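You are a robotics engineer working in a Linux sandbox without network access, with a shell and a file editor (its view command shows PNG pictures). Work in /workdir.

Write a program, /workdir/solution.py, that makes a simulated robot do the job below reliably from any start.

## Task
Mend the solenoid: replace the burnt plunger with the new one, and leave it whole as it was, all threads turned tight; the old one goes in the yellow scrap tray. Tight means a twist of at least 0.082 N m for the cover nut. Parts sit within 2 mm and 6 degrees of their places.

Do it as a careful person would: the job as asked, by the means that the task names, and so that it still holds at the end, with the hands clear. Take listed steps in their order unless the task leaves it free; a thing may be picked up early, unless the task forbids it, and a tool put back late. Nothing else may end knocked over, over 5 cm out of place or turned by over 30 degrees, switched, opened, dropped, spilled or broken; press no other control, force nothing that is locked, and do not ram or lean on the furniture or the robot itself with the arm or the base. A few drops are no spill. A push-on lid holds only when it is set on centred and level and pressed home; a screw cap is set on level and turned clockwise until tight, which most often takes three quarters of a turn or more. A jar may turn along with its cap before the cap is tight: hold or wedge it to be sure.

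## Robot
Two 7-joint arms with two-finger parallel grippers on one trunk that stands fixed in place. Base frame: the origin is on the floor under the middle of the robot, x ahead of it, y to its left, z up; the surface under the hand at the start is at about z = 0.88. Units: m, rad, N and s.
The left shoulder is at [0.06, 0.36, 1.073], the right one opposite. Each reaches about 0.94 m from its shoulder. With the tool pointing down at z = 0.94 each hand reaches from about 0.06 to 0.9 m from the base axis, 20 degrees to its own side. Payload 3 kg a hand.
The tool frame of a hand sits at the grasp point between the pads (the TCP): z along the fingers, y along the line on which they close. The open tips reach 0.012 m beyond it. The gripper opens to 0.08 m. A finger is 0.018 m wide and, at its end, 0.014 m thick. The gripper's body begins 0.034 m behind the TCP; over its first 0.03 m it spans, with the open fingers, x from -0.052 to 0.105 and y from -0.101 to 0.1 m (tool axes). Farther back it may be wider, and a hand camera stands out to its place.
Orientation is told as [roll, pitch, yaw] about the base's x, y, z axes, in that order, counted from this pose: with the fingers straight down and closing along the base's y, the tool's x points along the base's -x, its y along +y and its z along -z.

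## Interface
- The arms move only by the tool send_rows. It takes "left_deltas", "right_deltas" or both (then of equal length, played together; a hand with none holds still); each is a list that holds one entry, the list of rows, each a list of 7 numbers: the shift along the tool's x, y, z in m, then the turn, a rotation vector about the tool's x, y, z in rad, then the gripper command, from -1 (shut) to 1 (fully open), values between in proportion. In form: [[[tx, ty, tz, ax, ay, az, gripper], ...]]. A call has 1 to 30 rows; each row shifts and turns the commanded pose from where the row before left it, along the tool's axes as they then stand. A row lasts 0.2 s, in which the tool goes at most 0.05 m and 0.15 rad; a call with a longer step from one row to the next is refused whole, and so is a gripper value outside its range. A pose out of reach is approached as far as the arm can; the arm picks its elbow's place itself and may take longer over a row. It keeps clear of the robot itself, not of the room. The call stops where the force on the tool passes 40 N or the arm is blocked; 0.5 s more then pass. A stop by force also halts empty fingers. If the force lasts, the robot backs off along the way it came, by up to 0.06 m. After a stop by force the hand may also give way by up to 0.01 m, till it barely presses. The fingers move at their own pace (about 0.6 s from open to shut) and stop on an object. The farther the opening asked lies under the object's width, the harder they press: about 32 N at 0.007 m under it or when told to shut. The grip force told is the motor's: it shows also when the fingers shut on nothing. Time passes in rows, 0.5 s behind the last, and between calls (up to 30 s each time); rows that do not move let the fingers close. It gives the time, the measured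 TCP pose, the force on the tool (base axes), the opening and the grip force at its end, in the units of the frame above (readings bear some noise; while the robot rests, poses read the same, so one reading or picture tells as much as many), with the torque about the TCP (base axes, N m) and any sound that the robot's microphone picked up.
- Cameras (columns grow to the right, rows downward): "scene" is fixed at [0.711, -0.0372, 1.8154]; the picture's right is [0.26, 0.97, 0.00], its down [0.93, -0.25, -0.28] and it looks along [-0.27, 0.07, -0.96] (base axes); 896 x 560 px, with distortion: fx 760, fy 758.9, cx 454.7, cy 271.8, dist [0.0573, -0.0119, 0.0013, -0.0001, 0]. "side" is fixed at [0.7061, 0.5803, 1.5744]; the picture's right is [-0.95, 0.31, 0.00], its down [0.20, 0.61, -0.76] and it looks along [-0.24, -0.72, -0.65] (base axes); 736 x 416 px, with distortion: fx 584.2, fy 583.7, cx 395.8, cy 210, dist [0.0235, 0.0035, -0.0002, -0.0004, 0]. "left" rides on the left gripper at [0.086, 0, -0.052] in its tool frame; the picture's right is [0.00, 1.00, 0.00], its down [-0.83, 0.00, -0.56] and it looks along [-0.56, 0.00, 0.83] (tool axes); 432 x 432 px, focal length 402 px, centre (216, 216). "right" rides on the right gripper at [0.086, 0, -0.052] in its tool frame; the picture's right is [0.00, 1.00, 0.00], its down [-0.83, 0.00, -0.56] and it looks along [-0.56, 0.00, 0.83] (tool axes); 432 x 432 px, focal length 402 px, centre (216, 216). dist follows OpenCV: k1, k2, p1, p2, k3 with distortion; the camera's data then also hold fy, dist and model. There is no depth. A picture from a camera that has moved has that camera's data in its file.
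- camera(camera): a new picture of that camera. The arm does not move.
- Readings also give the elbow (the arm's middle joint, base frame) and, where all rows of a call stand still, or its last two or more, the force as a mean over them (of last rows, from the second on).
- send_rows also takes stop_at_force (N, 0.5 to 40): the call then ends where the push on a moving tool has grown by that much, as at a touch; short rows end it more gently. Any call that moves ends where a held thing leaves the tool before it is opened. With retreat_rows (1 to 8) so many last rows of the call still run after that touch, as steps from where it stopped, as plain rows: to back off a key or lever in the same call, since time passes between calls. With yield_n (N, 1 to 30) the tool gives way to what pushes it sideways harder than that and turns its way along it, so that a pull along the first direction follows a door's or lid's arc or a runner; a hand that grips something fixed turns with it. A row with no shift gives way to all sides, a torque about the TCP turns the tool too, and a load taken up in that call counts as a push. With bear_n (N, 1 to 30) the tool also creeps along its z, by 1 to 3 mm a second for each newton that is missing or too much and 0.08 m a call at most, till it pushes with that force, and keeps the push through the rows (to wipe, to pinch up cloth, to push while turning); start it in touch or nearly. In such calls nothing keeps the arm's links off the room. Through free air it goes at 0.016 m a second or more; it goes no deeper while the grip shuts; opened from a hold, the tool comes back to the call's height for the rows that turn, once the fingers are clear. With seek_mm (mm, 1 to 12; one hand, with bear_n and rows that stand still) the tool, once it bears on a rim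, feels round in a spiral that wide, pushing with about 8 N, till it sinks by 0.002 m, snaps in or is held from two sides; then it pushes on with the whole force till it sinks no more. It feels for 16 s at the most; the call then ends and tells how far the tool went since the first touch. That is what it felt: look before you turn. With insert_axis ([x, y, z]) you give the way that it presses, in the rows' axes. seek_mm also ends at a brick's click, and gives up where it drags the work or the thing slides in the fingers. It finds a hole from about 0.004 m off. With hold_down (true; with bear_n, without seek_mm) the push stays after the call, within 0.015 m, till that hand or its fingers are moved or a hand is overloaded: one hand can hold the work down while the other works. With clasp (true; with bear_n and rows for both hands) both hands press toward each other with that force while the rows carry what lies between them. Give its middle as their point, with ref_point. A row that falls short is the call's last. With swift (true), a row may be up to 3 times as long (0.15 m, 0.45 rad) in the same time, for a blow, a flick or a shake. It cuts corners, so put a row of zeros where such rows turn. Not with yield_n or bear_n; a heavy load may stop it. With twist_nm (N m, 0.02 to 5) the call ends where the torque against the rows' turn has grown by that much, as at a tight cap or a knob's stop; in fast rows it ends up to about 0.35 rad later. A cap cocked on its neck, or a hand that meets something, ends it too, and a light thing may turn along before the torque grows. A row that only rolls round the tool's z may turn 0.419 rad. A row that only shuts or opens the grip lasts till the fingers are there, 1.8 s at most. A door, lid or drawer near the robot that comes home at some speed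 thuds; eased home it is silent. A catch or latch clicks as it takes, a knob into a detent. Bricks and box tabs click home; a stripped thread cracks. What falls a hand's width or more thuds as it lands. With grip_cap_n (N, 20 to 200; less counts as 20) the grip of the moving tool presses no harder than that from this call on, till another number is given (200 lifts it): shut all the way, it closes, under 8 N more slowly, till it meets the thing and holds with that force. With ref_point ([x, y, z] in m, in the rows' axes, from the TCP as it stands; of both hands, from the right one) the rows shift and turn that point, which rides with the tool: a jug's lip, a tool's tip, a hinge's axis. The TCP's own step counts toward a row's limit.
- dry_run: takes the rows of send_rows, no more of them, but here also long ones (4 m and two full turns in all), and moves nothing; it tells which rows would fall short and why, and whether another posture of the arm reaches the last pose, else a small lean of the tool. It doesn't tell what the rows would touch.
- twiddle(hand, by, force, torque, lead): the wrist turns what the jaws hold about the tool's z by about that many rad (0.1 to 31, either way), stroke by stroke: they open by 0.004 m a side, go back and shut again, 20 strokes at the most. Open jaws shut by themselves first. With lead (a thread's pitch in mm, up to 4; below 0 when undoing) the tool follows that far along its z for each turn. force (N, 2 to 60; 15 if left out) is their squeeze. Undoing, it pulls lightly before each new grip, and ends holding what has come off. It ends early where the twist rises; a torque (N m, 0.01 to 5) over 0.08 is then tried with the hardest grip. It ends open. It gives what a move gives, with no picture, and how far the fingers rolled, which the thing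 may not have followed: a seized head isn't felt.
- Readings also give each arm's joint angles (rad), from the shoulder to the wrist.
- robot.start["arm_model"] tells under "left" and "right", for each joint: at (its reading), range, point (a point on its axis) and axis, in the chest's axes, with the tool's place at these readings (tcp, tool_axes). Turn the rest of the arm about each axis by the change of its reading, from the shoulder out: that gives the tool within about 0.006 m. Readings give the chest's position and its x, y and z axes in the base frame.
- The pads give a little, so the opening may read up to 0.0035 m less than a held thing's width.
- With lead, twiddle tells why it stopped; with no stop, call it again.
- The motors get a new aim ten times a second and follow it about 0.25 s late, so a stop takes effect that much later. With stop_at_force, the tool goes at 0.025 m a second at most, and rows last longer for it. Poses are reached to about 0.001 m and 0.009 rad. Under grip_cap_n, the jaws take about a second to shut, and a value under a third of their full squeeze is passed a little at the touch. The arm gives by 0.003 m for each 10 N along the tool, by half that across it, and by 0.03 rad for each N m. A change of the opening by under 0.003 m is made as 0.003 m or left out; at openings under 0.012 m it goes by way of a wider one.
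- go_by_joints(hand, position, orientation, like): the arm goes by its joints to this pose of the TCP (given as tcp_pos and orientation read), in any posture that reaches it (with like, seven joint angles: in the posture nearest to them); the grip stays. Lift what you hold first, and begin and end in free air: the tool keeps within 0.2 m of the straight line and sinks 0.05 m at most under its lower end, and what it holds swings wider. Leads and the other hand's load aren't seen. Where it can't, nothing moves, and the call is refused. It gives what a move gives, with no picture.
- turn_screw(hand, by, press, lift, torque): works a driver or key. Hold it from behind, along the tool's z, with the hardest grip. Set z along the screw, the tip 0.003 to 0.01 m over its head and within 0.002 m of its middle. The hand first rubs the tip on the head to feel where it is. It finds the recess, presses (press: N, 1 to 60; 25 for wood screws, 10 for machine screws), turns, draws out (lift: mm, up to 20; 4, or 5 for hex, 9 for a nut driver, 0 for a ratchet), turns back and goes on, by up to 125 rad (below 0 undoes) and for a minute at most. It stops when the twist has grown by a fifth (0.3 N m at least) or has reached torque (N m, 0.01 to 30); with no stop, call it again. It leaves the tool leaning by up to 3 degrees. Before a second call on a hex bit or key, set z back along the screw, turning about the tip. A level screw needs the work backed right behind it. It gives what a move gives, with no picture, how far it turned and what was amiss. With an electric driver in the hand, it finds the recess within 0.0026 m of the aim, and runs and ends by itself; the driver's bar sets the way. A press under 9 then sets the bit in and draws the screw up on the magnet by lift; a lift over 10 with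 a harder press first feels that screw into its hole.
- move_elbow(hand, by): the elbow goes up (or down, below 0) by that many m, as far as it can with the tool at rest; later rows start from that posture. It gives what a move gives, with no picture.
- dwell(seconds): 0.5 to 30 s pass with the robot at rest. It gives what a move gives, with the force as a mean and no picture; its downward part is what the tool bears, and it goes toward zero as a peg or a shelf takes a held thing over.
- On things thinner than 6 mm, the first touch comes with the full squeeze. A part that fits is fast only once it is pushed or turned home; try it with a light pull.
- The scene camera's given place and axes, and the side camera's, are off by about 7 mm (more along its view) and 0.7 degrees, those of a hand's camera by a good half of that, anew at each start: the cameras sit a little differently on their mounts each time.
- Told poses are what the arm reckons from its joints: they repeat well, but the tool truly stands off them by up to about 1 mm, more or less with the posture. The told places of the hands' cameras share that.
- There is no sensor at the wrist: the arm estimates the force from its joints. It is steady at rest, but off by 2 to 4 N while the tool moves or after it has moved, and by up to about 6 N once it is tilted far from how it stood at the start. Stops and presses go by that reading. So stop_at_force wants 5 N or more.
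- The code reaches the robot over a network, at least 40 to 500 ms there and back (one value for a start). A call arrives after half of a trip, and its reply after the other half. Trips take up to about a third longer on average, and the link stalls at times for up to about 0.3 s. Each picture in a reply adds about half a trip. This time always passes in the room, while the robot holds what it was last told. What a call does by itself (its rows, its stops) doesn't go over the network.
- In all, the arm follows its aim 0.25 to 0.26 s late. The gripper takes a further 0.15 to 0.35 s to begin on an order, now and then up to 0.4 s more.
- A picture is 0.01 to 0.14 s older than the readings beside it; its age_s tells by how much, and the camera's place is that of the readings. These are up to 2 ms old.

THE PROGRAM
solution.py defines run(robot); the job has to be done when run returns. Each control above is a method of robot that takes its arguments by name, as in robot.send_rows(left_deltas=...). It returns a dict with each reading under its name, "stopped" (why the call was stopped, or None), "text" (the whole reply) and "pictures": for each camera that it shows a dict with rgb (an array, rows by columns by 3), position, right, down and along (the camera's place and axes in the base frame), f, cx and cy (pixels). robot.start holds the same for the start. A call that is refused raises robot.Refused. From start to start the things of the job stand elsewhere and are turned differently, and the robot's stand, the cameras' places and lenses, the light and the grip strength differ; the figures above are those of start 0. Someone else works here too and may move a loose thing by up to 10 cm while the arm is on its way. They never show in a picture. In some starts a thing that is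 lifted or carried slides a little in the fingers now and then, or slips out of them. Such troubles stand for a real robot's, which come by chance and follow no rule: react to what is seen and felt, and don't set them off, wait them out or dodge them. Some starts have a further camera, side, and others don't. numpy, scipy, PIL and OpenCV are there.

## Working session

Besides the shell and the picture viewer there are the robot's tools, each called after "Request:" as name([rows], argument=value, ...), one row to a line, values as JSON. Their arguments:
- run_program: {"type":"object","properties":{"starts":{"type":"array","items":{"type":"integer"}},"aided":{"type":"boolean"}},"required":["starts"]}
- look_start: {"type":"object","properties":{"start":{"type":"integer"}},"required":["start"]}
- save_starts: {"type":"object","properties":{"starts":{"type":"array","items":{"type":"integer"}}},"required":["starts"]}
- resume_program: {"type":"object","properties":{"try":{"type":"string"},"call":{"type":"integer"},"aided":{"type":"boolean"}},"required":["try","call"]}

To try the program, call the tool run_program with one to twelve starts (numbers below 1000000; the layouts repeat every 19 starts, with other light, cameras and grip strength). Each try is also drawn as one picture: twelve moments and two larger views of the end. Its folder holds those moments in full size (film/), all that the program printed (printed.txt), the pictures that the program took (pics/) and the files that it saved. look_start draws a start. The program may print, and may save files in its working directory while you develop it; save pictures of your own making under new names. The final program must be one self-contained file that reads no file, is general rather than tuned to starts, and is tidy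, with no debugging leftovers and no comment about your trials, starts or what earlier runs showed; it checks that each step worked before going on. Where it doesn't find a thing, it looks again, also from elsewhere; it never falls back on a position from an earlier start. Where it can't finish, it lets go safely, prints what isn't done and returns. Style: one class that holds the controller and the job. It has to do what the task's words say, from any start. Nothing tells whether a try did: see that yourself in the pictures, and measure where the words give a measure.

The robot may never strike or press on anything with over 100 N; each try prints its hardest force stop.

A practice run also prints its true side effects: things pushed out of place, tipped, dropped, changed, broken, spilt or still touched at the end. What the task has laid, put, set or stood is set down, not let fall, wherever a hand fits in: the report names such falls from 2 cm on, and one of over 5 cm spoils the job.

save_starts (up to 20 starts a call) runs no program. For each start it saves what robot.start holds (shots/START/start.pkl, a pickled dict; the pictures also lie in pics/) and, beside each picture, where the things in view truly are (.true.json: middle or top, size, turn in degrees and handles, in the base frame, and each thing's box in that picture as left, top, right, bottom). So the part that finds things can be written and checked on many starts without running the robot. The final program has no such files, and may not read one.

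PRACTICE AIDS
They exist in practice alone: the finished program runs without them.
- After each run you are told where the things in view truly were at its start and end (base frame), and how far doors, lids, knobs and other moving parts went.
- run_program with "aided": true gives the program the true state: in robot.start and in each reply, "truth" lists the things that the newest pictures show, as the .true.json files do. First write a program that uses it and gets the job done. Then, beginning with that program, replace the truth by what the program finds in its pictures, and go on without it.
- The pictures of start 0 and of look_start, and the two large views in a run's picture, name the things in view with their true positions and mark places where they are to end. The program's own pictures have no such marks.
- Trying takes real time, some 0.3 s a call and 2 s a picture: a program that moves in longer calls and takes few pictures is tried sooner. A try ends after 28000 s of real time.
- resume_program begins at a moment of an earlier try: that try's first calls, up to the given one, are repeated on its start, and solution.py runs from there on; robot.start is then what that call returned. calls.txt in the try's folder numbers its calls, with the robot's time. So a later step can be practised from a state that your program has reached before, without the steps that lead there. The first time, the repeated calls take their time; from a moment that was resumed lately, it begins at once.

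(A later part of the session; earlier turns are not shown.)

Request:
run_program(starts=[0,3,5,6,7,8,12,14,17,18], aided=true)

```text
start 0: the program crashed; ended at 42 s after 30 calls; force stops 0; side effects: none; picture: runs/012_start0/film.png
truly, at the start (base frame, m): solenoid body middle [0.683, 0.088, 0.927], turned -123.0 degrees; new plunger middle [0.587, 0.001, 0.911], turned 172.0 degrees; cover seal middle [0.684, 0.087, 0.954], turned -123.0 degrees; solenoid cover middle [0.685, 0.087, 0.966], turned -123.0 degrees; cover nut middle [0.711, 0.07, 0.965], turned -123.0 degrees; cover nut middle [0.68, 0.129, 0.965], turned -123.0 degrees; cover nut middle [0.644, 0.073, 0.965], turned -123.0 degrees; yellow scrap tray top [0.529, -0.106, 0.884], turned -147.0 degrees; vice jaw middle [0.588, -0.345, 0.958], slid to 0.03 (shut 0.0, open 0.09); yellow scrap tray middle [0.529, -0.106, 0.894], turned -147.0 degrees; vice handle middle [0.527, -0.407, 0.942], turned to 2160.0 degrees (shut 0.0, open 6480.0); rusty rotor middle [0.766, -0.101, 0.929], turned -135.0 degrees; wooden plunger block middle [0.542, 0.071, 0.891], turned -137.0 degrees
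truly, at the end (base frame, m): solenoid body middle [0.683, 0.088, 0.927], turned -123.0 degrees; new plunger middle [0.587, 0.001, 0.911], turned 172.0 degrees; cover seal middle [0.684, 0.087, 0.954], turned -123.0 degrees; solenoid cover middle [0.685, 0.087, 0.966], turned -123.0 degrees; cover nut middle [0.711, 0.07, 0.965], turned -123.0 degrees; cover nut middle [0.68, 0.129, 0.965], turned -123.0 degrees; cover nut middle [0.644, 0.073, 0.965], turned -123.0 degrees; yellow scrap tray top [0.529, -0.106, 0.884], turned -147.0 degrees; vice jaw middle [0.588, -0.345, 0.958], slid to 0.03 (shut 0.0, open 0.09); vice handle middle [0.527, -0.407, 0.942], turned to 2160.0 degrees (shut 0.0, open 6480.0); yellow scrap tray middle [0.529, -0.106, 0.894], turned -147.0 degrees
truly, parts that move: vice jaw slides from 0 (shut) to 90 (open) mm: 30 at the start, 30 to 30 on the way, 30 at the end; vice handle turns from 0 (shut) to 6480 (open) degrees: 2160 at the start, 2160 to 2160 on the way, 2160 at the end; upper right drawer slides from 0 (shut) to 320 (open) mm: 0 at the start, 0 to 0 on the way, 0 at the end
Traceback (most recent call last):
  File "solution.py", line 233, in run
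    try: job(b)
         ~~~^^^
  File "solution.py", line 179, in job
    S = b.spots(); print('spots', np.round(S, 3).tolist())
  File "solution.py", line 168, in spots
    out.append((min(D, key=lambda q: np.linalg.norm(q - c)), r))
                ~~~^^^^^^^^^^^^^^^^^^^^^^^^^^^^^^^^^^^^^^^^
ValueError: min() iterable argument is empty

start 3: the program ran to its end; ended at 906 s after 372 calls; force stops 0; side effects: sol nut is still touched; picture: runs/012_start3/film.png
truly, at the start (base frame, m): solenoid body middle [0.434, 0.116, 0.927], turned -122.0 degrees; new plunger middle [0.513, -0.017, 0.911], turned 115.0 degrees; cover seal middle [0.435, 0.115, 0.954], turned -122.0 degrees; solenoid cover middle [0.436, 0.114, 0.966], turned -122.0 degrees; cover nut middle [0.462, 0.098, 0.965], turned -122.0 degrees; cover nut middle [0.431, 0.157, 0.965], turned -122.0 degrees; cover nut middle [0.395, 0.1, 0.965], turned -122.0 degrees; yellow scrap tray top [0.485, -0.184, 0.884], turned -100.0 degrees; fitted regulator middle [0.641, 0.5, 1.022], turned -90.0 degrees; regulator screw middle [0.651, 0.476, 1.009], turned -90.0 degrees; shaft nut middle [0.665, 0.28, 1.026], turned -70.0 degrees; regulator screw middle [0.651, 0.523, 1.009], turned -90.0 degrees; ribbed pulley middle [0.665, 0.28, 1.017], turned -70.0 degrees; clean alternator middle [0.67, 0.5, 0.956], turned -90.0 degrees; pulley-up alternator middle [0.665, 0.28, 0.956], turned -70.0 degrees; yellow scrap tray middle [0.485, -0.184, 0.894], turned -100.0 degrees
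truly, at the end (base frame, m): solenoid body middle [0.436, 0.118, 0.927], turned -118.0 degrees; new plunger middle [0.431, 0.12, 0.931], turned 62.0 degrees; cover seal middle [0.437, 0.117, 0.954], turned -118.0 degrees; solenoid cover middle [0.438, 0.117, 0.966], turned -118.0 degrees; cover nut middle [0.465, 0.102, 0.965], turned -49.0 degrees; cover nut middle [0.431, 0.158, 0.979], turned -27.0 degrees; cover nut middle [0.432, 0.306, 0.885], turned -98.0 degrees; burnt plunger middle [0.472, -0.149, 0.915], turned -85.0 degrees; yellow scrap tray top [0.485, -0.184, 0.884], turned -100.0 degrees; bright rotor middle [0.663, 0.14, 0.929], turned -90.0 degrees; wooden plunger block middle [0.362, -0.063, 0.891], turned -90.0 degrees; ribbed pulley middle [0.665, 0.28, 1.017], turned -70.0 degrees; pulley-up alternator middle [0.665, 0.28, 0.956], turned -70.0 degrees; shaft nut middle [0.665, 0.28, 1.026], turned -70.0 degrees; upper right drawer middle [0.441, 0.052, 0.736], slid to 0.0 (shut 0.0, open 0.32); rusty rotor middle [0.663, 0.02, 0.929], turned -90.0 degrees
truly, parts that move: vice jaw slides from 0 (shut) to 90 (open) mm: 30 at the start, 30 to 30 on the way, 30 at the end; upper right drawer slides from 0 (shut) to 320 (open) mm: 0 at the start, 0 to 0 on the way, 0 at the end; vice handle turns from 0 (shut) to 6480 (open) degrees: 2160 at the start, 2160 to 2160 on the way, 2160 at the end; upper middle drawer slides from 0 (shut) to 320 (open) mm: 0 at the start, 0 to 0 on the way, 0 at the end
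MOVED 0.0 regulator screw [0.651, 0.476, 1.009] -90.0 -> [0.651, 0.523, 1.009] -90.0 0
MOVED 2.0 regulator screw [0.651, 0.523, 1.009] -90.0 -> [0.651, 0.476, 1.009] -90.0 0
MOVED 2.0 regulator screw [0.651, 0.476, 1.009] -90.0 -> [0.651, 0.523, 1.009] -90.0 0
MOVED 3.6 regulator screw [0.651, 0.523, 1.009] -90.0 -> [0.651, 0.476, 1.009] -90.0 0
MOVED 3.6 regulator screw [0.651, 0.476, 1.009] -90.0 -> [0.651, 0.523, 1.009] -90.0 0
MOVED 3.6 regulator screw [0.651, 0.523, 1.009] -90.0 -> [0.651, 0.476, 1.009] -90.0 0
MOVED 3.6 regulator screw [0.651, 0.476, 1.009] -90.0 -> [0.651, 0.523, 1.009] -90.0 0
spots [[0.392, 0.276], [0.482, 0.276], [0.432, 0.306], [0.362, 0.356], [0.482, 0.346]]
free 3 23.2
put cover nut 0.0
free 3 23.3
put cover nut -0.0002
free 3 23.1
put cover nut 0.001
put solenoid cover -0.0005
put arc shield 0.0012
SLID 588.7 burnt plunger carried burnt plunger [ -0.2   0.5  38.5   1.  -30. ] [  0.3   0.6  38.4   1.  -33. ] 0.011
put burnt plunger 0.0001
insert new plunger 0.9833 0.97
MOVED 625.5 new plunger [0.43, 0.116, 0.963] 68.0 -> [0.43, 0.119, 0.931] 63.0 0
insert arc shield 0.9701 0.97
MOVED 658.0 arc shield [0.43, 0.12, 0.958] -117.0 -> [0.43, 0.119, 0.951] -118.0 0
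insert solenoid cover 0.9749 0.97
insert cover nut 0.9812 0.977
st 0 0 0.1 -0.005 0.0116 (0.966, 151.0, -118.0)
st 0 1 0.065 -0.005 0.0116 (0.965, 92.0, -118.0)
st 0 2 0.055 0.01 0.013 (0.965, 69.0, -118.0)
insert cover nut 0.9887 0.977
nut not on

start 5: the program ran to its end; ended at 583 s after 310 calls; force stops 0; side effects: sol nut is still touched; sol cover does not stay where it was left; sol seal does not stay where it was left; picture: runs/012_start5/film.png
truly, at the start (base frame, m): solenoid body middle [0.655, 0.128, 0.927], turned -63.0 degrees; new plunger middle [0.524, 0.142, 0.911], turned 175.0 degrees; cover seal middle [0.656, 0.129, 0.954], turned -63.0 degrees; solenoid cover middle [0.657, 0.129, 0.966], turned -63.0 degrees; cover nut middle [0.685, 0.143, 0.965], turned -63.0 degrees; cover nut middle [0.618, 0.147, 0.965], turned -63.0 degrees; cover nut middle [0.648, 0.087, 0.965], turned -63.0 degrees; yellow scrap tray top [0.603, -0.13, 0.884], turned -83.0 degrees; vice jaw middle [0.86, -0.228, 0.958], slid to 0.03 (shut 0.0, open 0.09); yellow scrap tray middle [0.603, -0.13, 0.894], turned -83.0 degrees; shaft nut middle [0.815, 0.33, 1.026], turned -70.0 degrees; ribbed pulley middle [0.815, 0.33, 1.017], turned -70.0 degrees; vice handle middle [0.86, -0.316, 0.942], turned to 2160.0 degrees (shut 0.0, open 6480.0); pulley-up alternator middle [0.815, 0.33, 0.956], turned -70.0 degrees; regulator screw middle [0.801, 0.526, 1.009], turned -90.0 degrees; fitted regulator middle [0.791, 0.55, 1.022], turned -90.0 degrees
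truly, at the end (base frame, m): solenoid body middle [0.655, 0.129, 0.927], turned -58.0 degrees; new plunger middle [0.651, 0.126, 0.931], turned 171.0 degrees; cover seal middle [0.656, 0.13, 0.963], turned -58.0 degrees; solenoid cover middle [0.656, 0.132, 0.975], turned -58.0 degrees; cover nut middle [0.682, 0.146, 0.98], turned 32.0 degrees; cover nut middle [0.537, 0.324, 0.885], turned 25.0 degrees; cover nut middle [0.575, 0.318, 0.885], turned 86.0 degrees; burnt plunger middle [0.592, -0.12, 0.915], turned -71.0 degrees; yellow scrap tray top [0.603, -0.13, 0.884], turned -83.0 degrees; bright rotor middle [0.813, 0.19, 0.929], turned -90.0 degrees; rusty rotor middle [0.813, 0.07, 0.929], turned -90.0 degrees; wooden plunger block middle [0.524, 0.027, 0.891], turned -97.0 degrees; ribbed pulley middle [0.815, 0.33, 1.017], turned -70.0 degrees; shaft nut middle [0.815, 0.33, 1.026], turned -70.0 degrees; pulley-up alternator middle [0.815, 0.33, 0.956], turned -70.0 degrees; upper right drawer middle [0.591, 0.102, 0.736], slid to 0.0 (shut 0.0, open 0.32)
truly, parts that move: vice jaw slides from 0 (shut) to 90 (open) mm: 30 at the start, 30 to 30 on the way, 30 at the end; vice handle turns from 0 (shut) to 6480 (open) degrees: 2160 at the start, 2160 to 2160 on the way, 2160 at the end; upper right drawer slides from 0 (shut) to 320 (open) mm: 0 at the start, 0 to 0 on the way, 0 at the end
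spots [[0.614, 0.288], [0.564, 0.268], [0.574, 0.318], [0.644, 0.368], [0.524, 0.358]]
free 3 33.2
put cover nut 0.0005
free 3 32.7
put cover nut 0.0002
free 3 33.5
put cover nut -0.0004
put solenoid cover -0.0003
put arc shield 0.0005
put burnt plunger -0.0001
insert new plunger 0.969 0.97
MOVED 522.2 cover seal [0.657, 0.13, 0.956] -59.0 -> [0.655, 0.13, 0.97] -60.0 17
insert arc shield 0.9877 0.97
MOVED 543.0 arc shield [0.651, 0.127, 0.977] -60.0 -> [0.651, 0.126, 0.951] -62.0 0
MOVED 560.4 cover seal [0.655, 0.13, 0.97] -60.0 -> [0.656, 0.13, 0.964] -58.0 16
insert solenoid cover 0.9939 0.97
MOVED 562.9 solenoid cover [0.658, 0.13, 0.987] -58.0 -> [0.657, 0.133, 0.975] -58.0 12
insert cover nut 0.991 0.977
nut not on

start 6: the program crashed; ended at 746 s after 356 calls; force stops 0; side effects: sol nut is still touched; picture: runs/012_start6/film.png
truly, at the start (base frame, m): solenoid body middle [0.687, 0.216, 0.927], turned -128.0 degrees; new plunger middle [0.637, 0.365, 0.911], turned -163.0 degrees; cover seal middle [0.688, 0.215, 0.954], turned -128.0 degrees; solenoid cover middle [0.689, 0.214, 0.966], turned -128.0 degrees; cover nut middle [0.714, 0.195, 0.965], turned -128.0 degrees; cover nut middle [0.688, 0.257, 0.965], turned -128.0 degrees; cover nut middle [0.648, 0.204, 0.965], turned -128.0 degrees; yellow scrap tray top [0.732, 0.066, 0.884], turned -97.0 degrees; wooden plunger block middle [0.626, 0.039, 0.891], turned -77.0 degrees; yellow scrap tray middle [0.732, 0.066, 0.894], turned -97.0 degrees
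truly, at the end (base frame, m): solenoid body middle [0.696, 0.238, 0.927], turned -163.0 degrees; new plunger middle [0.695, 0.243, 0.931], turned 66.0 degrees; cover seal middle [0.697, 0.236, 0.954], turned -162.0 degrees; solenoid cover middle [0.697, 0.236, 0.966], turned -162.0 degrees; cover nut middle [0.706, 0.206, 0.965], turned -104.0 degrees; cover nut middle [0.684, 0.496, 0.885], turned 41.0 degrees; cover nut middle [0.634, 0.495, 0.885], turned -76.0 degrees; burnt plunger middle [0.718, 0.073, 0.915], turned -54.0 degrees; yellow scrap tray top [0.732, 0.066, 0.884], turned -97.0 degrees; yellow scrap tray middle [0.732, 0.066, 0.894], turned -97.0 degrees; wooden plunger block middle [0.626, 0.039, 0.891], turned -77.0 degrees; rusty rotor middle [0.913, 0.17, 0.929], turned -90.0 degrees; bright rotor middle [0.913, 0.29, 0.929], turned -90.0 degrees; upper right drawer middle [0.691, 0.202, 0.736], slid to 0.0 (shut 0.0, open 0.32); pulley-up alternator middle [0.915, 0.43, 0.956], turned -70.0 degrees; ribbed pulley middle [0.915, 0.43, 1.017], turned -70.0 degrees
truly, parts that move: upper right drawer slides from 0 (shut) to 320 (open) mm: 0 at the start, 0 to 0 on the way, 0 at the end; upper middle drawer slides from 0 (shut) to 320 (open) mm: 0 at the start, 0 to 0 on the way, 0 at the end; vice jaw slides from 0 (shut) to 90 (open) mm: 30 at the start, 30 to 30 on the way, 30 at the end; vice handle turns from 0 (shut) to 6480 (open) degrees: 2160 at the start, 2160 to 2160 on the way, 2160 at the end
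OVED 733.1 new plunger [0.687, 0.219, 0.931] 103.0 -> [0.696, 0.229, 0.931] 82.0 0
MOVED 733.1 cover seal [0.694, 0.215, 0.954] -123.0 -> [0.701, 0.223, 0.954] -144.0 0
MOVED 733.1 solenoid cover [0.694, 0.215, 0.966] -123.0 -> [0.701, 0.223, 0.966] -145.0 0
st 0 2 -0.115 0.09 0.0115 (0.965, 58.0, -145.0)
MOVED 745.7 solenoid body [0.695, 0.226, 0.927] -146.0 -> [0.696, 0.238, 0.927] -163.0 0
MOVED 745.7 new plunger [0.692, 0.231, 0.931] 80.0 -> [0.695, 0.243, 0.931] 66.0 0
MOVED 745.7 cover seal [0.696, 0.225, 0.954] -146.0 -> [0.697, 0.236, 0.954] -162.0 0
MOVED 745.7 solenoid cover [0.696, 0.225, 0.966] -146.0 -> [0.697, 0.236, 0.966] -162.0 0
STOP 745.7 stopped in row 10 (left hand): the held thing left the tool; the commanded pose is now the
LOST 745.7 None [0.7203, 0.1977, 0.976]
Traceback (most recent call last):
  File "solution.py", line 233, in run
    try: job(b)
         ~~~^^^
  File "solution.py", line 227, in job
    b.go(h, [*n, z], yaw - np.pi / 6, astep=0.1); t1 = tz(b, h); gap = b.last[h + '_finger_gap']; b.grip(h, G(0.019)); t2 = tz(b, h)
    ~~~~^^^^^^^^^^^^^^^^^^^^^^^^^^^^^^^^^^^^^^^^
  File "solution.py", line 122, in go
    if o['stopped'] and 'left the tool' in o['stopped']: raise Lost()
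                                                         ^^^^^^^^^^^^
<run_path>.Lost

During handling of the above exception, another exception occurred:

Traceback (most recent call last):
  File "solution.py", line 236, in run
    b.go(h, [p[0], p[1], 1.1], g=1); b.look_at(h, [p[0], p[1], 0.88], b.yaw[h], 0.2, 0.33, 'lost'); print([t for t in b.T if t['name'] == b.held])
    ~~~~^^^^^^^^^^^^^^^^^^^^^^^^^^^
  File "solution.py", line 121, in go
    o = B.go(s, h, *a, **kw)
  File "solution.py", line 57, in go
    return s.play(h, way + [(None, None, g)] * hold, **kw)
           ~~~~~~^^^^^^^^^^^^^^^^^^^^^^^^^^^^^^^^^^^^^^^^^
  File "solution.py", line 45, in play
    o = s.note(s.r.send_rows(**{h + '_deltas': [rows]}, **kw))
               ~~~~~~~~~~~~~^^^^^^^^^^^^^^^^^^^^^^^^^^^^^^^^^
Refused: row 1 steps farther than a row can; nothing moved

start 7: the program crashed; ended at 57 s after 41 calls; force stops 0; side effects: none; picture: runs/012_start7/film.png
truly, at the start (base frame, m): solenoid body middle [0.723, 0.068, 0.927], turned -88.0 degrees; new plunger middle [0.555, 0.191, 0.911], turned -42.0 degrees; cover seal middle [0.724, 0.068, 0.954], turned -88.0 degrees; solenoid cover middle [0.725, 0.068, 0.966], turned -88.0 degrees; cover nut middle [0.756, 0.069, 0.965], turned -88.0 degrees; cover nut middle [0.697, 0.1, 0.965], turned -88.0 degrees; cover nut middle [0.7, 0.033, 0.965], turned -88.0 degrees; yellow scrap tray top [0.684, -0.125, 0.884], turned -123.0 degrees; yellow scrap tray middle [0.684, -0.125, 0.894], turned -123.0 degrees; shaft nut middle [0.865, 0.33, 1.026], turned -70.0 degrees; ribbed pulley middle [0.865, 0.33, 1.017], turned -70.0 degrees; wooden plunger block middle [0.619, 0.0, 0.891], turned -80.0 degrees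; pulley-up alternator middle [0.865, 0.33, 0.956], turned -70.0 degrees; vice jaw middle [0.91, -0.228, 0.958], slid to 0.03 (shut 0.0, open 0.09); bright rotor middle [0.863, 0.19, 0.929], turned -90.0 degrees; fitted regulator middle [0.841, 0.55, 1.022], turned -90.0 degrees
truly, at the end (base frame, m): solenoid body middle [0.723, 0.068, 0.927], turned -88.0 degrees; new plunger middle [0.555, 0.191, 0.911], turned -42.0 degrees; cover seal middle [0.724, 0.068, 0.954], turned -88.0 degrees; solenoid cover middle [0.725, 0.068, 0.966], turned -88.0 degrees; cover nut middle [0.756, 0.069, 0.965], turned -88.0 degrees; cover nut middle [0.697, 0.1, 0.965], turned -88.0 degrees; cover nut middle [0.7, 0.033, 0.965], turned -88.0 degrees; yellow scrap tray top [0.684, -0.125, 0.884], turned -123.0 degrees; rusty rotor middle [0.863, 0.07, 0.929], turned -90.0 degrees; bright rotor middle [0.863, 0.19, 0.929], turned -90.0 degrees; wooden plunger block middle [0.619, 0.0, 0.891], turned -80.0 degrees; yellow scrap tray middle [0.684, -0.125, 0.894], turned -123.0 degrees; ribbed pulley middle [0.865, 0.33, 1.017], turned -70.0 degrees; pulley-up alternator middle [0.865, 0.33, 0.956], turned -70.0 degrees; shaft nut middle [0.865, 0.33, 1.026], turned -70.0 degrees; upper right drawer middle [0.641, 0.102, 0.736], slid to 0.0 (shut 0.0, open 0.32)
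truly, parts that move: vice jaw slides from 0 (shut) to 90 (open) mm: 30 at the start, 30 to 30 on the way, 30 at the end; upper right drawer slides from 0 (shut) to 320 (open) mm: 0 at the start, 0 to 0 on the way, 0 at the end
spots [[0.675, 0.248], [0.575, -0.102], [0.645, 0.288], [0.675, 0.368], [0.585, 0.318]]
Traceback (most recent call last):
  File "solution.py", line 233, in run
    try: job(b)
         ~~~^^^
  File "solution.py", line 188, in job
    z = b.strokes(h, n, z, yaw, 12 if j < 3 else 1, 1, fast=False); b.pic(h, 'undo')
  File "solution.py", line 83, in strokes
    s.play(h, way)
    ~~~~~~^^^^^^^^
  File "solution.py", line 45, in play
    o = s.note(s.r.send_rows(**{h + '_deltas': [rows]}, **kw))
               ~~~~~~~~~~~~~^^^^^^^^^^^^^^^^^^^^^^^^^^^^^^^^^
Refused: row 1 steps farther than a row can; nothing moved

start 8: the program ran to its end; ended at 997 s after 446 calls; force stops 0; side effects: none; picture: runs/012_start8/film.png
truly, at the start (base frame, m): solenoid body middle [0.672, 0.126, 0.927], turned -27.0 degrees; new plunger middle [0.685, 0.016, 0.911], turned 17.0 degrees; cover seal middle [0.673, 0.127, 0.954], turned -27.0 degrees; solenoid cover middle [0.673, 0.128, 0.966], turned -27.0 degrees; cover nut middle [0.688, 0.155, 0.965], turned -27.0 degrees; cover nut middle [0.631, 0.119, 0.965], turned -27.0 degrees; cover nut middle [0.691, 0.089, 0.965], turned -27.0 degrees; yellow scrap tray top [0.583, -0.178, 0.884], turned -65.0 degrees; yellow scrap tray middle [0.583, -0.178, 0.894], turned -65.0 degrees; fitted regulator middle [0.841, 0.5, 1.022], turned -90.0 degrees; wooden plunger block middle [0.599, -0.029, 0.891], turned -66.0 degrees; pulley-up alternator middle [0.865, 0.28, 0.956],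 turned -70.0 degrees; vice jaw middle [0.91, -0.278, 0.958], slid to 0.03 (shut 0.0, open 0.09); clean alternator middle [0.87, 0.5, 0.956], turned -90.0 degrees; vice handle middle [0.91, -0.366, 0.942], turned to 2160.0 degrees (shut 0.0, open 6480.0)
truly, at the end (base frame, m): solenoid body middle [0.672, 0.124, 0.927], turned -29.0 degrees; new plunger middle [0.669, 0.119, 0.931], turned -72.0 degrees; cover seal middle [0.673, 0.125, 0.954], turned -29.0 degrees; solenoid cover middle [0.673, 0.127, 0.966], turned -28.0 degrees; cover nut middle [0.688, 0.153, 0.965], turned 42.0 degrees; cover nut middle [0.631, 0.119, 0.966], turned 121.0 degrees; cover nut middle [0.689, 0.087, 0.965], turned 48.0 degrees; burnt plunger middle [0.572, -0.167, 0.915], turned 45.0 degrees; yellow scrap tray top [0.583, -0.178, 0.884], turned -65.0 degrees; wooden plunger block middle [0.599, -0.029, 0.891], turned -66.0 degrees; bright rotor middle [0.863, 0.14, 0.929], turned -90.0 degrees; rusty rotor middle [0.863, 0.02, 0.929], turned -90.0 degrees; pulley-up alternator middle [0.865, 0.28, 0.956], turned -70.0 degrees; upper right drawer middle [0.641, 0.052, 0.736], slid to 0.0 (shut 0.0, open 0.32); yellow scrap tray middle [0.583, -0.178, 0.894], turned -65.0 degrees
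truly, parts that move: vice jaw slides from 0 (shut) to 90 (open) mm: 30 at the start, 30 to 30 on the way, 30 at the end; vice handle turns from 0 (shut) to 6480 (open) degrees: 2160 at the start, 2160 to 2160 on the way, 2160 at the end; upper right drawer slides from 0 (shut) to 320 (open) mm: 0 at the start, 0 to 0 on the way, 0 at the end; upper middle drawer slides from 0 (shut) to 320 (open) mm: 0 at the start, 0 to 0 on the way, 0 at the end
spots [[0.603, 0.276], [0.673, 0.296], [0.633, 0.326], [0.683, 0.396], [0.583, 0.366]]
free 3 23.3
put cover nut 0.0005
free 3 22.5
put cover nut -0.0004
free 3 23.3
put cover nut 0.0
put solenoid cover -0.0008
put arc shield 0.0
put burnt plunger -0.0006
insert new plunger 0.9945 0.97
MOVED 512.8 new plunger [0.672, 0.121, 0.96] -66.0 -> [0.671, 0.121, 0.931] -65.0 0
insert arc shield 0.9705 0.97
MOVED 534.9 arc shield [0.671, 0.121, 0.959] -21.0 -> [0.671, 0.121, 0.951] -21.0 0
insert solenoid cover 0.9742 0.97
insert cover nut 0.9816 0.977
st 0 0 0.015 -0.005 0.0116 (0.966, 150.0, -23.0)
st 0 1 -0.075 -0.01 0.0116 (0.965, 91.0, -23.0)
st 0 2 -0.1 -0.12 0.0126 (0.965, 70.0, -23.0)
insert cover nut 0.9816 0.977
st 1 0 0.045 0.145 0.0116 (0.966, 150.0, -28.0)
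insert cover nut 0.9812 0.977
tw 0 -0.52 ['fingers rolled: 1.047', 'strokes: 1'] (0.966, 150.0, -29.0)
tw 1 -0.53 ['fingers rolled: 1.047', 'strokes: 1'] (0.965, 90.0, -29.0)
tw 2 0.31 ['fingers rolled: 0.035', 'strokes: 2', 'stopped: the twist at the wrist rose to the torque asked for'] (0.965, 77.0, -29.0)

start 12: the program ran to its end; ended at 609 s after 310 calls; force stops 0; side effects: sol nut is still touched; picture: runs/012_start12/film.png
truly, at the start (base frame, m): solenoid body middle [0.601, 0.273, 0.927], turned -73.0 degrees; new plunger middle [0.557, 0.166, 0.911], turned 163.0 degrees; cover seal middle [0.602, 0.273, 0.954], turned -73.0 degrees; solenoid cover middle [0.603, 0.273, 0.966], turned -73.0 degrees; cover nut middle [0.633, 0.282, 0.965], turned -73.0 degrees; cover nut middle [0.568, 0.298, 0.965], turned -73.0 degrees; cover nut middle [0.587, 0.234, 0.965], turned -73.0 degrees; yellow scrap tray top [0.592, -0.069, 0.884], turned -103.0 degrees; wooden plunger block middle [0.638, 0.135, 0.891], turned -55.0 degrees; yellow scrap tray middle [0.592, -0.069, 0.894], turned -103.0 degrees; rusty rotor middle [0.863, 0.17, 0.929], turned -90.0 degrees; vice jaw middle [0.91, -0.128, 0.958], slid to 0.03 (shut 0.0, open 0.09); bright rotor middle [0.863, 0.29, 0.929], turned -90.0 degrees; upper right drawer middle [0.641, 0.202, 0.736], slid to 0.0 (shut 0.0, open 0.32)
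truly, at the end (base frame, m): solenoid body middle [0.601, 0.274, 0.927], turned -68.0 degrees; new plunger middle [0.596, 0.272, 0.931], turned 150.0 degrees; cover seal middle [0.602, 0.274, 0.954], turned -68.0 degrees; solenoid cover middle [0.603, 0.275, 0.966], turned -68.0 degrees; cover nut middle [0.632, 0.287, 0.978], turned 23.0 degrees; cover nut middle [0.606, 0.442, 0.885], turned 39.0 degrees; cover nut middle [0.567, 0.483, 0.885], turned 105.0 degrees; burnt plunger middle [0.579, -0.06, 0.915], turned -69.0 degrees; yellow scrap tray top [0.592, -0.069, 0.884], turned -103.0 degrees; wooden plunger block middle [0.638, 0.135, 0.891], turned -55.0 degrees; bright rotor middle [0.863, 0.29, 0.929], turned -90.0 degrees; upper right drawer middle [0.641, 0.202, 0.736], slid to 0.0 (shut 0.0, open 0.32); rusty rotor middle [0.863, 0.17, 0.929], turned -90.0 degrees; pulley-up alternator middle [0.865, 0.43, 0.956], turned -70.0 degrees; yellow scrap tray middle [0.592, -0.069, 0.894], turned -103.0 degrees; lower right drawer middle [0.641, 0.202, 0.592], slid to 0.0 (shut 0.0, open 0.32)
truly, parts that move: vice jaw slides from 0 (shut) to 90 (open) mm: 30 at the start, 30 to 30 on the way, 30 at the end; upper right drawer slides from 0 (shut) to 320 (open) mm: 0 at the start, 0 to 0 on the way, 0 at the end; lower right drawer slides from 0 (shut) to 320 (open) mm: 0 at the start, 0 to 0 on the way, 0 at the end; upper middle drawer slides from 0 (shut) to 320 (open) mm: 0 at the start, 0 to 0 on the way, 0 at the end; lower middle drawer slides from 0 (shut) to 320 (open) mm: 0 at the start, 0 to 0 on the way, 0 at the end; vice handle turns from 0 (shut) to 6480 (open) degrees: 2160 at the start, 2160 to 2160 on the way, 2160 at the end
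spots [[0.557, 0.433], [0.607, 0.443], [0.567, 0.483], [0.637, 0.533], [0.557, 0.593]]
free 3 43.1
put cover nut 0.0019
free 3 42.7
put cover nut -0.0008
free 3 43.1
put cover nut 0.0004
put solenoid cover -0.0011
put arc shield 0.0005
put burnt plunger 0.0
SLID 532.0 new plunger before new plunger [  -0.9   -0.    34.5    0.  -175. ] [  -0.3    0.    34.6    0.  -172. ] 0.011
insert new plunger 0.9713 0.97
insert arc shield 0.9704 0.97
MOVED 562.9 arc shield [0.597, 0.272, 0.957] -69.0 -> [0.596, 0.272, 0.951] -69.0 0
insert solenoid cover 0.9756 0.97
insert cover nut 0.988 0.977
nut not on

start 14: the program ran to its end; ended at 543 s after 256 calls; force stops 0; side effects: none; picture: runs/012_start14/film.png
truly, at the start (base frame, m): solenoid body middle [0.563, 0.284, 0.927], turned -79.0 degrees; new plunger middle [0.619, 0.17, 0.911], turned -152.0 degrees; cover seal middle [0.564, 0.284, 0.954], turned -79.0 degrees; solenoid cover middle [0.565, 0.284, 0.966], turned -79.0 degrees; cover nut middle [0.595, 0.29, 0.965], turned -79.0 degrees; cover nut middle [0.532, 0.312, 0.965], turned -79.0 degrees; cover nut middle [0.545, 0.246, 0.965], turned -79.0 degrees; yellow scrap tray top [0.595, -0.108, 0.884], turned -111.0 degrees; wooden plunger block middle [0.632, 0.082, 0.891], turned -125.0 degrees; yellow scrap tray middle [0.595, -0.108, 0.894], turned -111.0 degrees; shaft nut middle [0.815, 0.38, 1.026], turned -70.0 degrees; fitted regulator middle [0.791, 0.6, 1.022], turned -90.0 degrees; ribbed pulley middle [0.815, 0.38, 1.017], turned -70.0 degrees; pulley-up alternator middle [0.815, 0.38, 0.956], turned -70.0 degrees; rusty rotor middle [0.813, 0.12, 0.929], turned -90.0 degrees; clean alternator middle [0.82, 0.6,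 0.956], turned -90.0 degrees
truly, at the end (base frame, m): solenoid body middle [0.564, 0.285, 0.927], turned -74.0 degrees; new plunger middle [0.559, 0.284, 0.931], turned -179.0 degrees; arc shield middle [0.639, 0.631, 0.89], turned -69.0 degrees; cover seal middle [0.655, 0.642, 0.884], turned -15.0 degrees; solenoid cover middle [0.571, 0.565, 0.889], turned -74.0 degrees; cover nut middle [0.633, 0.435, 0.885], turned 158.0 degrees; cover nut middle [0.562, 0.454, 0.885], turned 42.0 degrees; cover nut middle [0.603, 0.483, 0.885], turned 104.0 degrees; burnt plunger middle [0.583, -0.098, 0.915], turned -71.0 degrees; yellow scrap tray top [0.595, -0.109, 0.884], turned -111.0 degrees; clean alternator middle [0.82, 0.6, 0.956], turned -90.0 degrees; shaft nut middle [0.815, 0.38, 1.026], turned -70.0 degrees; ribbed pulley middle [0.815, 0.38, 1.017], turned -70.0 degrees; upper middle drawer middle [0.591, 0.677, 0.736], slid to 0.0 (shut 0.0, open 0.32); pulley-up alternator middle [0.815, 0.38, 0.956], turned -70.0 degrees; yellow scrap tray middle [0.595, -0.109, 0.894], turned -111.0 degrees
truly, parts that move: upper right drawer slides from 0 (shut) to 320 (open) mm: 0 at the start, 0 to 0 on the way, 0 at the end; upper middle drawer slides from 0 (shut) to 320 (open) mm: 0 at the start, 0 to 0 on the way, 0 at the end; vice jaw slides from 0 (shut) to 90 (open) mm: 30 at the start, 30 to 30 on the way, 30 at the end; vice handle turns from 0 (shut) to 6480 (open) degrees: 2160 at the start, 2160 to 2160 on the way, 2160 at the end
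spots [[0.633, 0.434], [0.563, 0.454], [0.603, 0.484], [0.563, 0.564], [0.633, 0.634]]
free 3 29.3
put cover nut -0.0002
free 3 29.0
put cover nut -0.0002
free 3 29.0
put cover nut -0.0006
put solenoid cover 0.0003
put arc shield -0.0001
put burnt plunger -0.0005
insert new plunger 0.9682 0.97
MOVED 530.2 cover seal [0.566, 0.286, 0.955] -73.0 -> [0.566, 0.286, 1.005] -73.0 0
MOVED 531.1 cover seal [0.566, 0.286, 1.005] -73.0 -> [0.566, 0.286, 1.015] -73.0 0
MOVED 533.5 cover seal [0.566, 0.286, 1.015] -73.0 -> [0.64, 0.636, 1.014] -73.0 2
MOVED 534.5 cover seal [0.64, 0.636, 1.014] -73.0 -> [0.64, 0.636, 0.975] -73.0 2
MOVED 536.7 cover seal [0.64, 0.636, 0.975] -73.0 -> [0.64, 0.636, 0.914] -73.0 2
MOVED 538.8 arc shield [0.633, 0.634, 0.89] -75.0 -> [0.641, 0.634, 0.89] -69.0 0
MOVED 538.8 cover seal [0.64, 0.636, 0.915] -73.0 -> [0.657, 0.644, 0.884] -16.0 2
LOST 540.2 arc shield [0.632, 0.6344, 0.9113]
[{'name': 'arc shield', 'centre': [0.639, 0.631, 0.89], 'size': [0.042, 0.042, 0.02], 'yaw': -69.0, 'tilt': 0, 'foot_top_z': [0.88, 0.899]}]

start 17: the program ran to its end; ended at 1143 s after 468 calls; force stops 0; side effects: none; picture: runs/012_start17/film.png
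truly, at the start (base frame, m): solenoid body middle [0.624, 0.004, 0.927], turned -132.0 degrees; new plunger middle [0.627, 0.161, 0.911], turned 119.0 degrees; cover seal middle [0.625, 0.003, 0.954], turned -132.0 degrees; solenoid cover middle [0.625, 0.003, 0.966], turned -132.0 degrees; cover nut middle [0.648, -0.018, 0.965], turned -132.0 degrees; cover nut middle [0.628, 0.045, 0.965], turned -132.0 degrees; cover nut middle [0.583, -0.004, 0.965], turned -132.0 degrees; yellow scrap tray top [0.408, -0.054, 0.884], turned -148.0 degrees; vice jaw middle [0.588, -0.345, 0.958], slid to 0.03 (shut 0.0, open 0.09); vice handle middle [0.527, -0.407, 0.942], turned to 2160.0 degrees (shut 0.0, open 6480.0); wooden plunger block middle [0.481, 0.05, 0.891], turned -152.0 degrees; rusty rotor middle [0.766, -0.101, 0.929], turned -135.0 degrees; yellow scrap tray middle [0.408, -0.054, 0.894], turned -148.0 degrees
truly, at the end (base frame, m): solenoid body middle [0.627, 0.0, 0.927], turned -128.0 degrees; new plunger middle [0.623, 0.003, 0.931], turned 44.0 degrees; cover seal middle [0.628, -0.001, 0.954], turned -128.0 degrees; solenoid cover middle [0.629, -0.002, 0.966], turned -128.0 degrees; cover nut middle [0.653, -0.021, 0.965], turned -54.0 degrees; cover nut middle [0.628, 0.041, 0.965], turned -58.0 degrees; cover nut middle [0.587, -0.012, 0.965], turned -53.0 degrees; burnt plunger middle [0.396, -0.042, 0.915], turned -80.0 degrees; yellow scrap tray top [0.408, -0.054, 0.884], turned -148.0 degrees; wooden plunger block middle [0.481, 0.05, 0.891], turned -152.0 degrees; rusty rotor middle [0.766, -0.101, 0.929], turned -135.0 degrees; yellow scrap tray middle [0.408, -0.054, 0.894], turned -148.0 degrees; bright rotor middle [0.851, -0.016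, 0.929], turned -135.0 degrees; vice jaw middle [0.588, -0.345, 0.958], slid to 0.03 (shut 0.0, open 0.09); vice handle middle [0.527, -0.407, 0.942], turned to 2160.0 degrees (shut 0.0, open 6480.0); upper right drawer middle [0.632, 0.079, 0.736], slid to 0.0 (shut 0.0, open 0.32)
truly, parts that move: vice jaw slides from 0 (shut) to 90 (open) mm: 30 at the start, 30 to 30 on the way, 30 at the end; vice handle turns from 0 (shut) to 6480 (open) degrees: 2160 at the start, 2160 to 2160 on the way, 2160 at the end; upper right drawer slides from 0 (shut) to 320 (open) mm: 0 at the start, 0 to 0 on the way, 0 at the end
spots [[0.763, 0.162], [0.749, 0.219], [0.798, 0.197], [0.735, 0.304], [0.819, 0.36]]
free 3 21.0
put cover nut 0.0004
free 3 21.4
put cover nut 0.0001
free 3 20.6
SLID 472.3 cover nut carried cover nut [  1.5  -0.2  11.1   0.  -88. ] [ -0.4  -0.7  10.5   0.  -88.6] 0.0115
put cover nut 0.0007
put solenoid cover -0.0002
put arc shield -0.0002
put burnt plunger -0.0001
MOVED 559.3 new plunger [0.627, 0.161, 0.911] 119.0 -> [0.581, 0.119, 0.911] 123.0 0
MOVED 559.3 new plunger [0.581, 0.119, 0.911] 123.0 -> [0.568, 0.107, 0.911] 123.0 0
MOVED late new plunger [0.627 0.161] [0.568 0.107]
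insert new plunger 0.9697 0.97
insert arc shield 0.9701 0.97
MOVED 611.2 arc shield [0.624, 0.005, 0.958] -128.0 -> [0.624, 0.005, 0.951] -128.0 0
SLID 636.0 solenoid cover in solenoid cover [ -2.6   7.1   8.5   0.  -30. ] [ -3.2   6.4   7.3   5.  -30. ] 0.0434
insert solenoid cover 0.9893 0.97
MOVED 637.7 solenoid cover [0.63, 0.001, 0.982] -125.0 -> [0.63, 0.001, 0.966] -126.0 0
insert cover nut 0.982 0.977
st 0 0 -0.11 -0.02 0.0113 (0.966, 150.0, -126.0)
st 0 1 -0.025 -0.01 0.0113 (0.965, 91.0, -127.0)
st 0 2 -0.01 -0.025 0.0125 (0.965, 73.0, -127.0)
insert cover nut 0.9815 0.977
st 1 0 -0.025 0.015 0.0115 (0.966, 149.0, -127.0)
st 1 1 -0.04 -0.005 0.0115 (0.965, 89.0, -127.0)
st 1 2 -0.17 -0.015 0.013 (0.965, 70.0, -128.0)
insert cover nut 0.9812 0.977
tw 0 -0.52 ['fingers rolled: 1.047', 'strokes: 1'] (0.966, 151.0, -128.0)
tw 1 -0.53 ['fingers rolled: 1.047', 'strokes: 1'] (0.965, 90.0, -128.0)
tw 2 0.27 ['fingers rolled: 0.035', 'strokes: 2', 'stopped: the twist at the wrist rose to the torque asked for'] (0.965, 75.0, -128.0)

start 18: the program ran to its end; ended at 487 s after 212 calls; force stops 0; side effects: none; picture: runs/012_start18/film.png
truly, at the start (base frame, m): solenoid body middle [0.73, 0.254, 0.927], turned -100.0 degrees; new plunger middle [0.627, 0.253, 0.911], turned -144.0 degrees; cover seal middle [0.731, 0.254, 0.954], turned -100.0 degrees; solenoid cover middle [0.732, 0.254, 0.966], turned -100.0 degrees; cover nut middle [0.762, 0.249, 0.965], turned -100.0 degrees; cover nut middle [0.711, 0.292, 0.965], turned -100.0 degrees; cover nut middle [0.7, 0.226, 0.965], turned -100.0 degrees; yellow scrap tray top [0.767, -0.001, 0.884], turned -92.0 degrees; wooden plunger block middle [0.627, 0.097, 0.891], turned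 -116.0 degrees; yellow scrap tray middle [0.767, -0.001, 0.894], turned -92.0 degrees
truly, at the end (base frame, m): solenoid body middle [0.731, 0.255, 0.927], turned -97.0 degrees; new plunger middle [0.627, 0.253, 0.911], turned -144.0 degrees; arc shield middle [0.748, 0.484, 0.89], turned -97.0 degrees; cover seal middle [0.733, 0.255, 0.954], turned -97.0 degrees; solenoid cover middle [0.645, 0.484, 0.889], turned -97.0 degrees; cover nut middle [0.688, 0.415, 0.885], turned -25.0 degrees; cover nut middle [0.626, 0.385, 0.885], turned 32.0 degrees; cover nut middle [0.737, 0.424, 0.885], turned -83.0 degrees; burnt plunger middle [0.726, 0.255, 0.931], turned -97.0 degrees; yellow scrap tray top [0.767, -0.001, 0.884], turned -92.0 degrees; shaft nut middle [0.915, 0.43, 1.026], turned -70.0 degrees; ribbed pulley middle [0.915, 0.43, 1.017], turned -70.0 degrees; bright rotor middle [0.913, 0.29, 0.929], turned -90.0 degrees; pulley-up alternator middle [0.915, 0.43, 0.956], turned -70.0 degrees; rusty rotor middle [0.913, 0.17, 0.929], turned -90.0 degrees; wooden plunger block middle [0.627, 0.097, 0.891], turned -116.0 degrees
truly, parts that move: upper right drawer slides from 0 (shut) to 320 (open) mm: 0 at the start, 0 to 0 on the way, 0 at the end; lower right drawer slides from 0 (shut) to 320 (open) mm: 0 at the start, 0 to 0 on the way, 0 at the end
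MOVED 34.3 regulator screw [0.901, 0.626, 1.009] -90.0 -> [0.901, 0.673, 1.009] -90.0 0
spots [[0.687, 0.414], [0.627, 0.384], [0.737, 0.424], [0.637, 0.484], [0.747, 0.484]]
free 3 35.9
put cover nut -0.0003
free 3 35.5
put cover nut -0.0007
free 3 36.4
put cover nut 0.0004
put solenoid cover -0.0008
put arc shield 0.0013
STOP 484.5 stopped in row 6 (left hand): the held thing left the tool; the commanded pose is now the 
LOST 484.5 burnt plunger [0.7253, 0.2557, 0.9943]
[{'name': 'burnt plunger', 'centre': [0.726, 0.255, 0.931], 'size': [0.038, 0.038, 0.062], 'yaw': -97.0, 'tilt': 0, 'foot_top_z': [0.9, 0.962]}]
```

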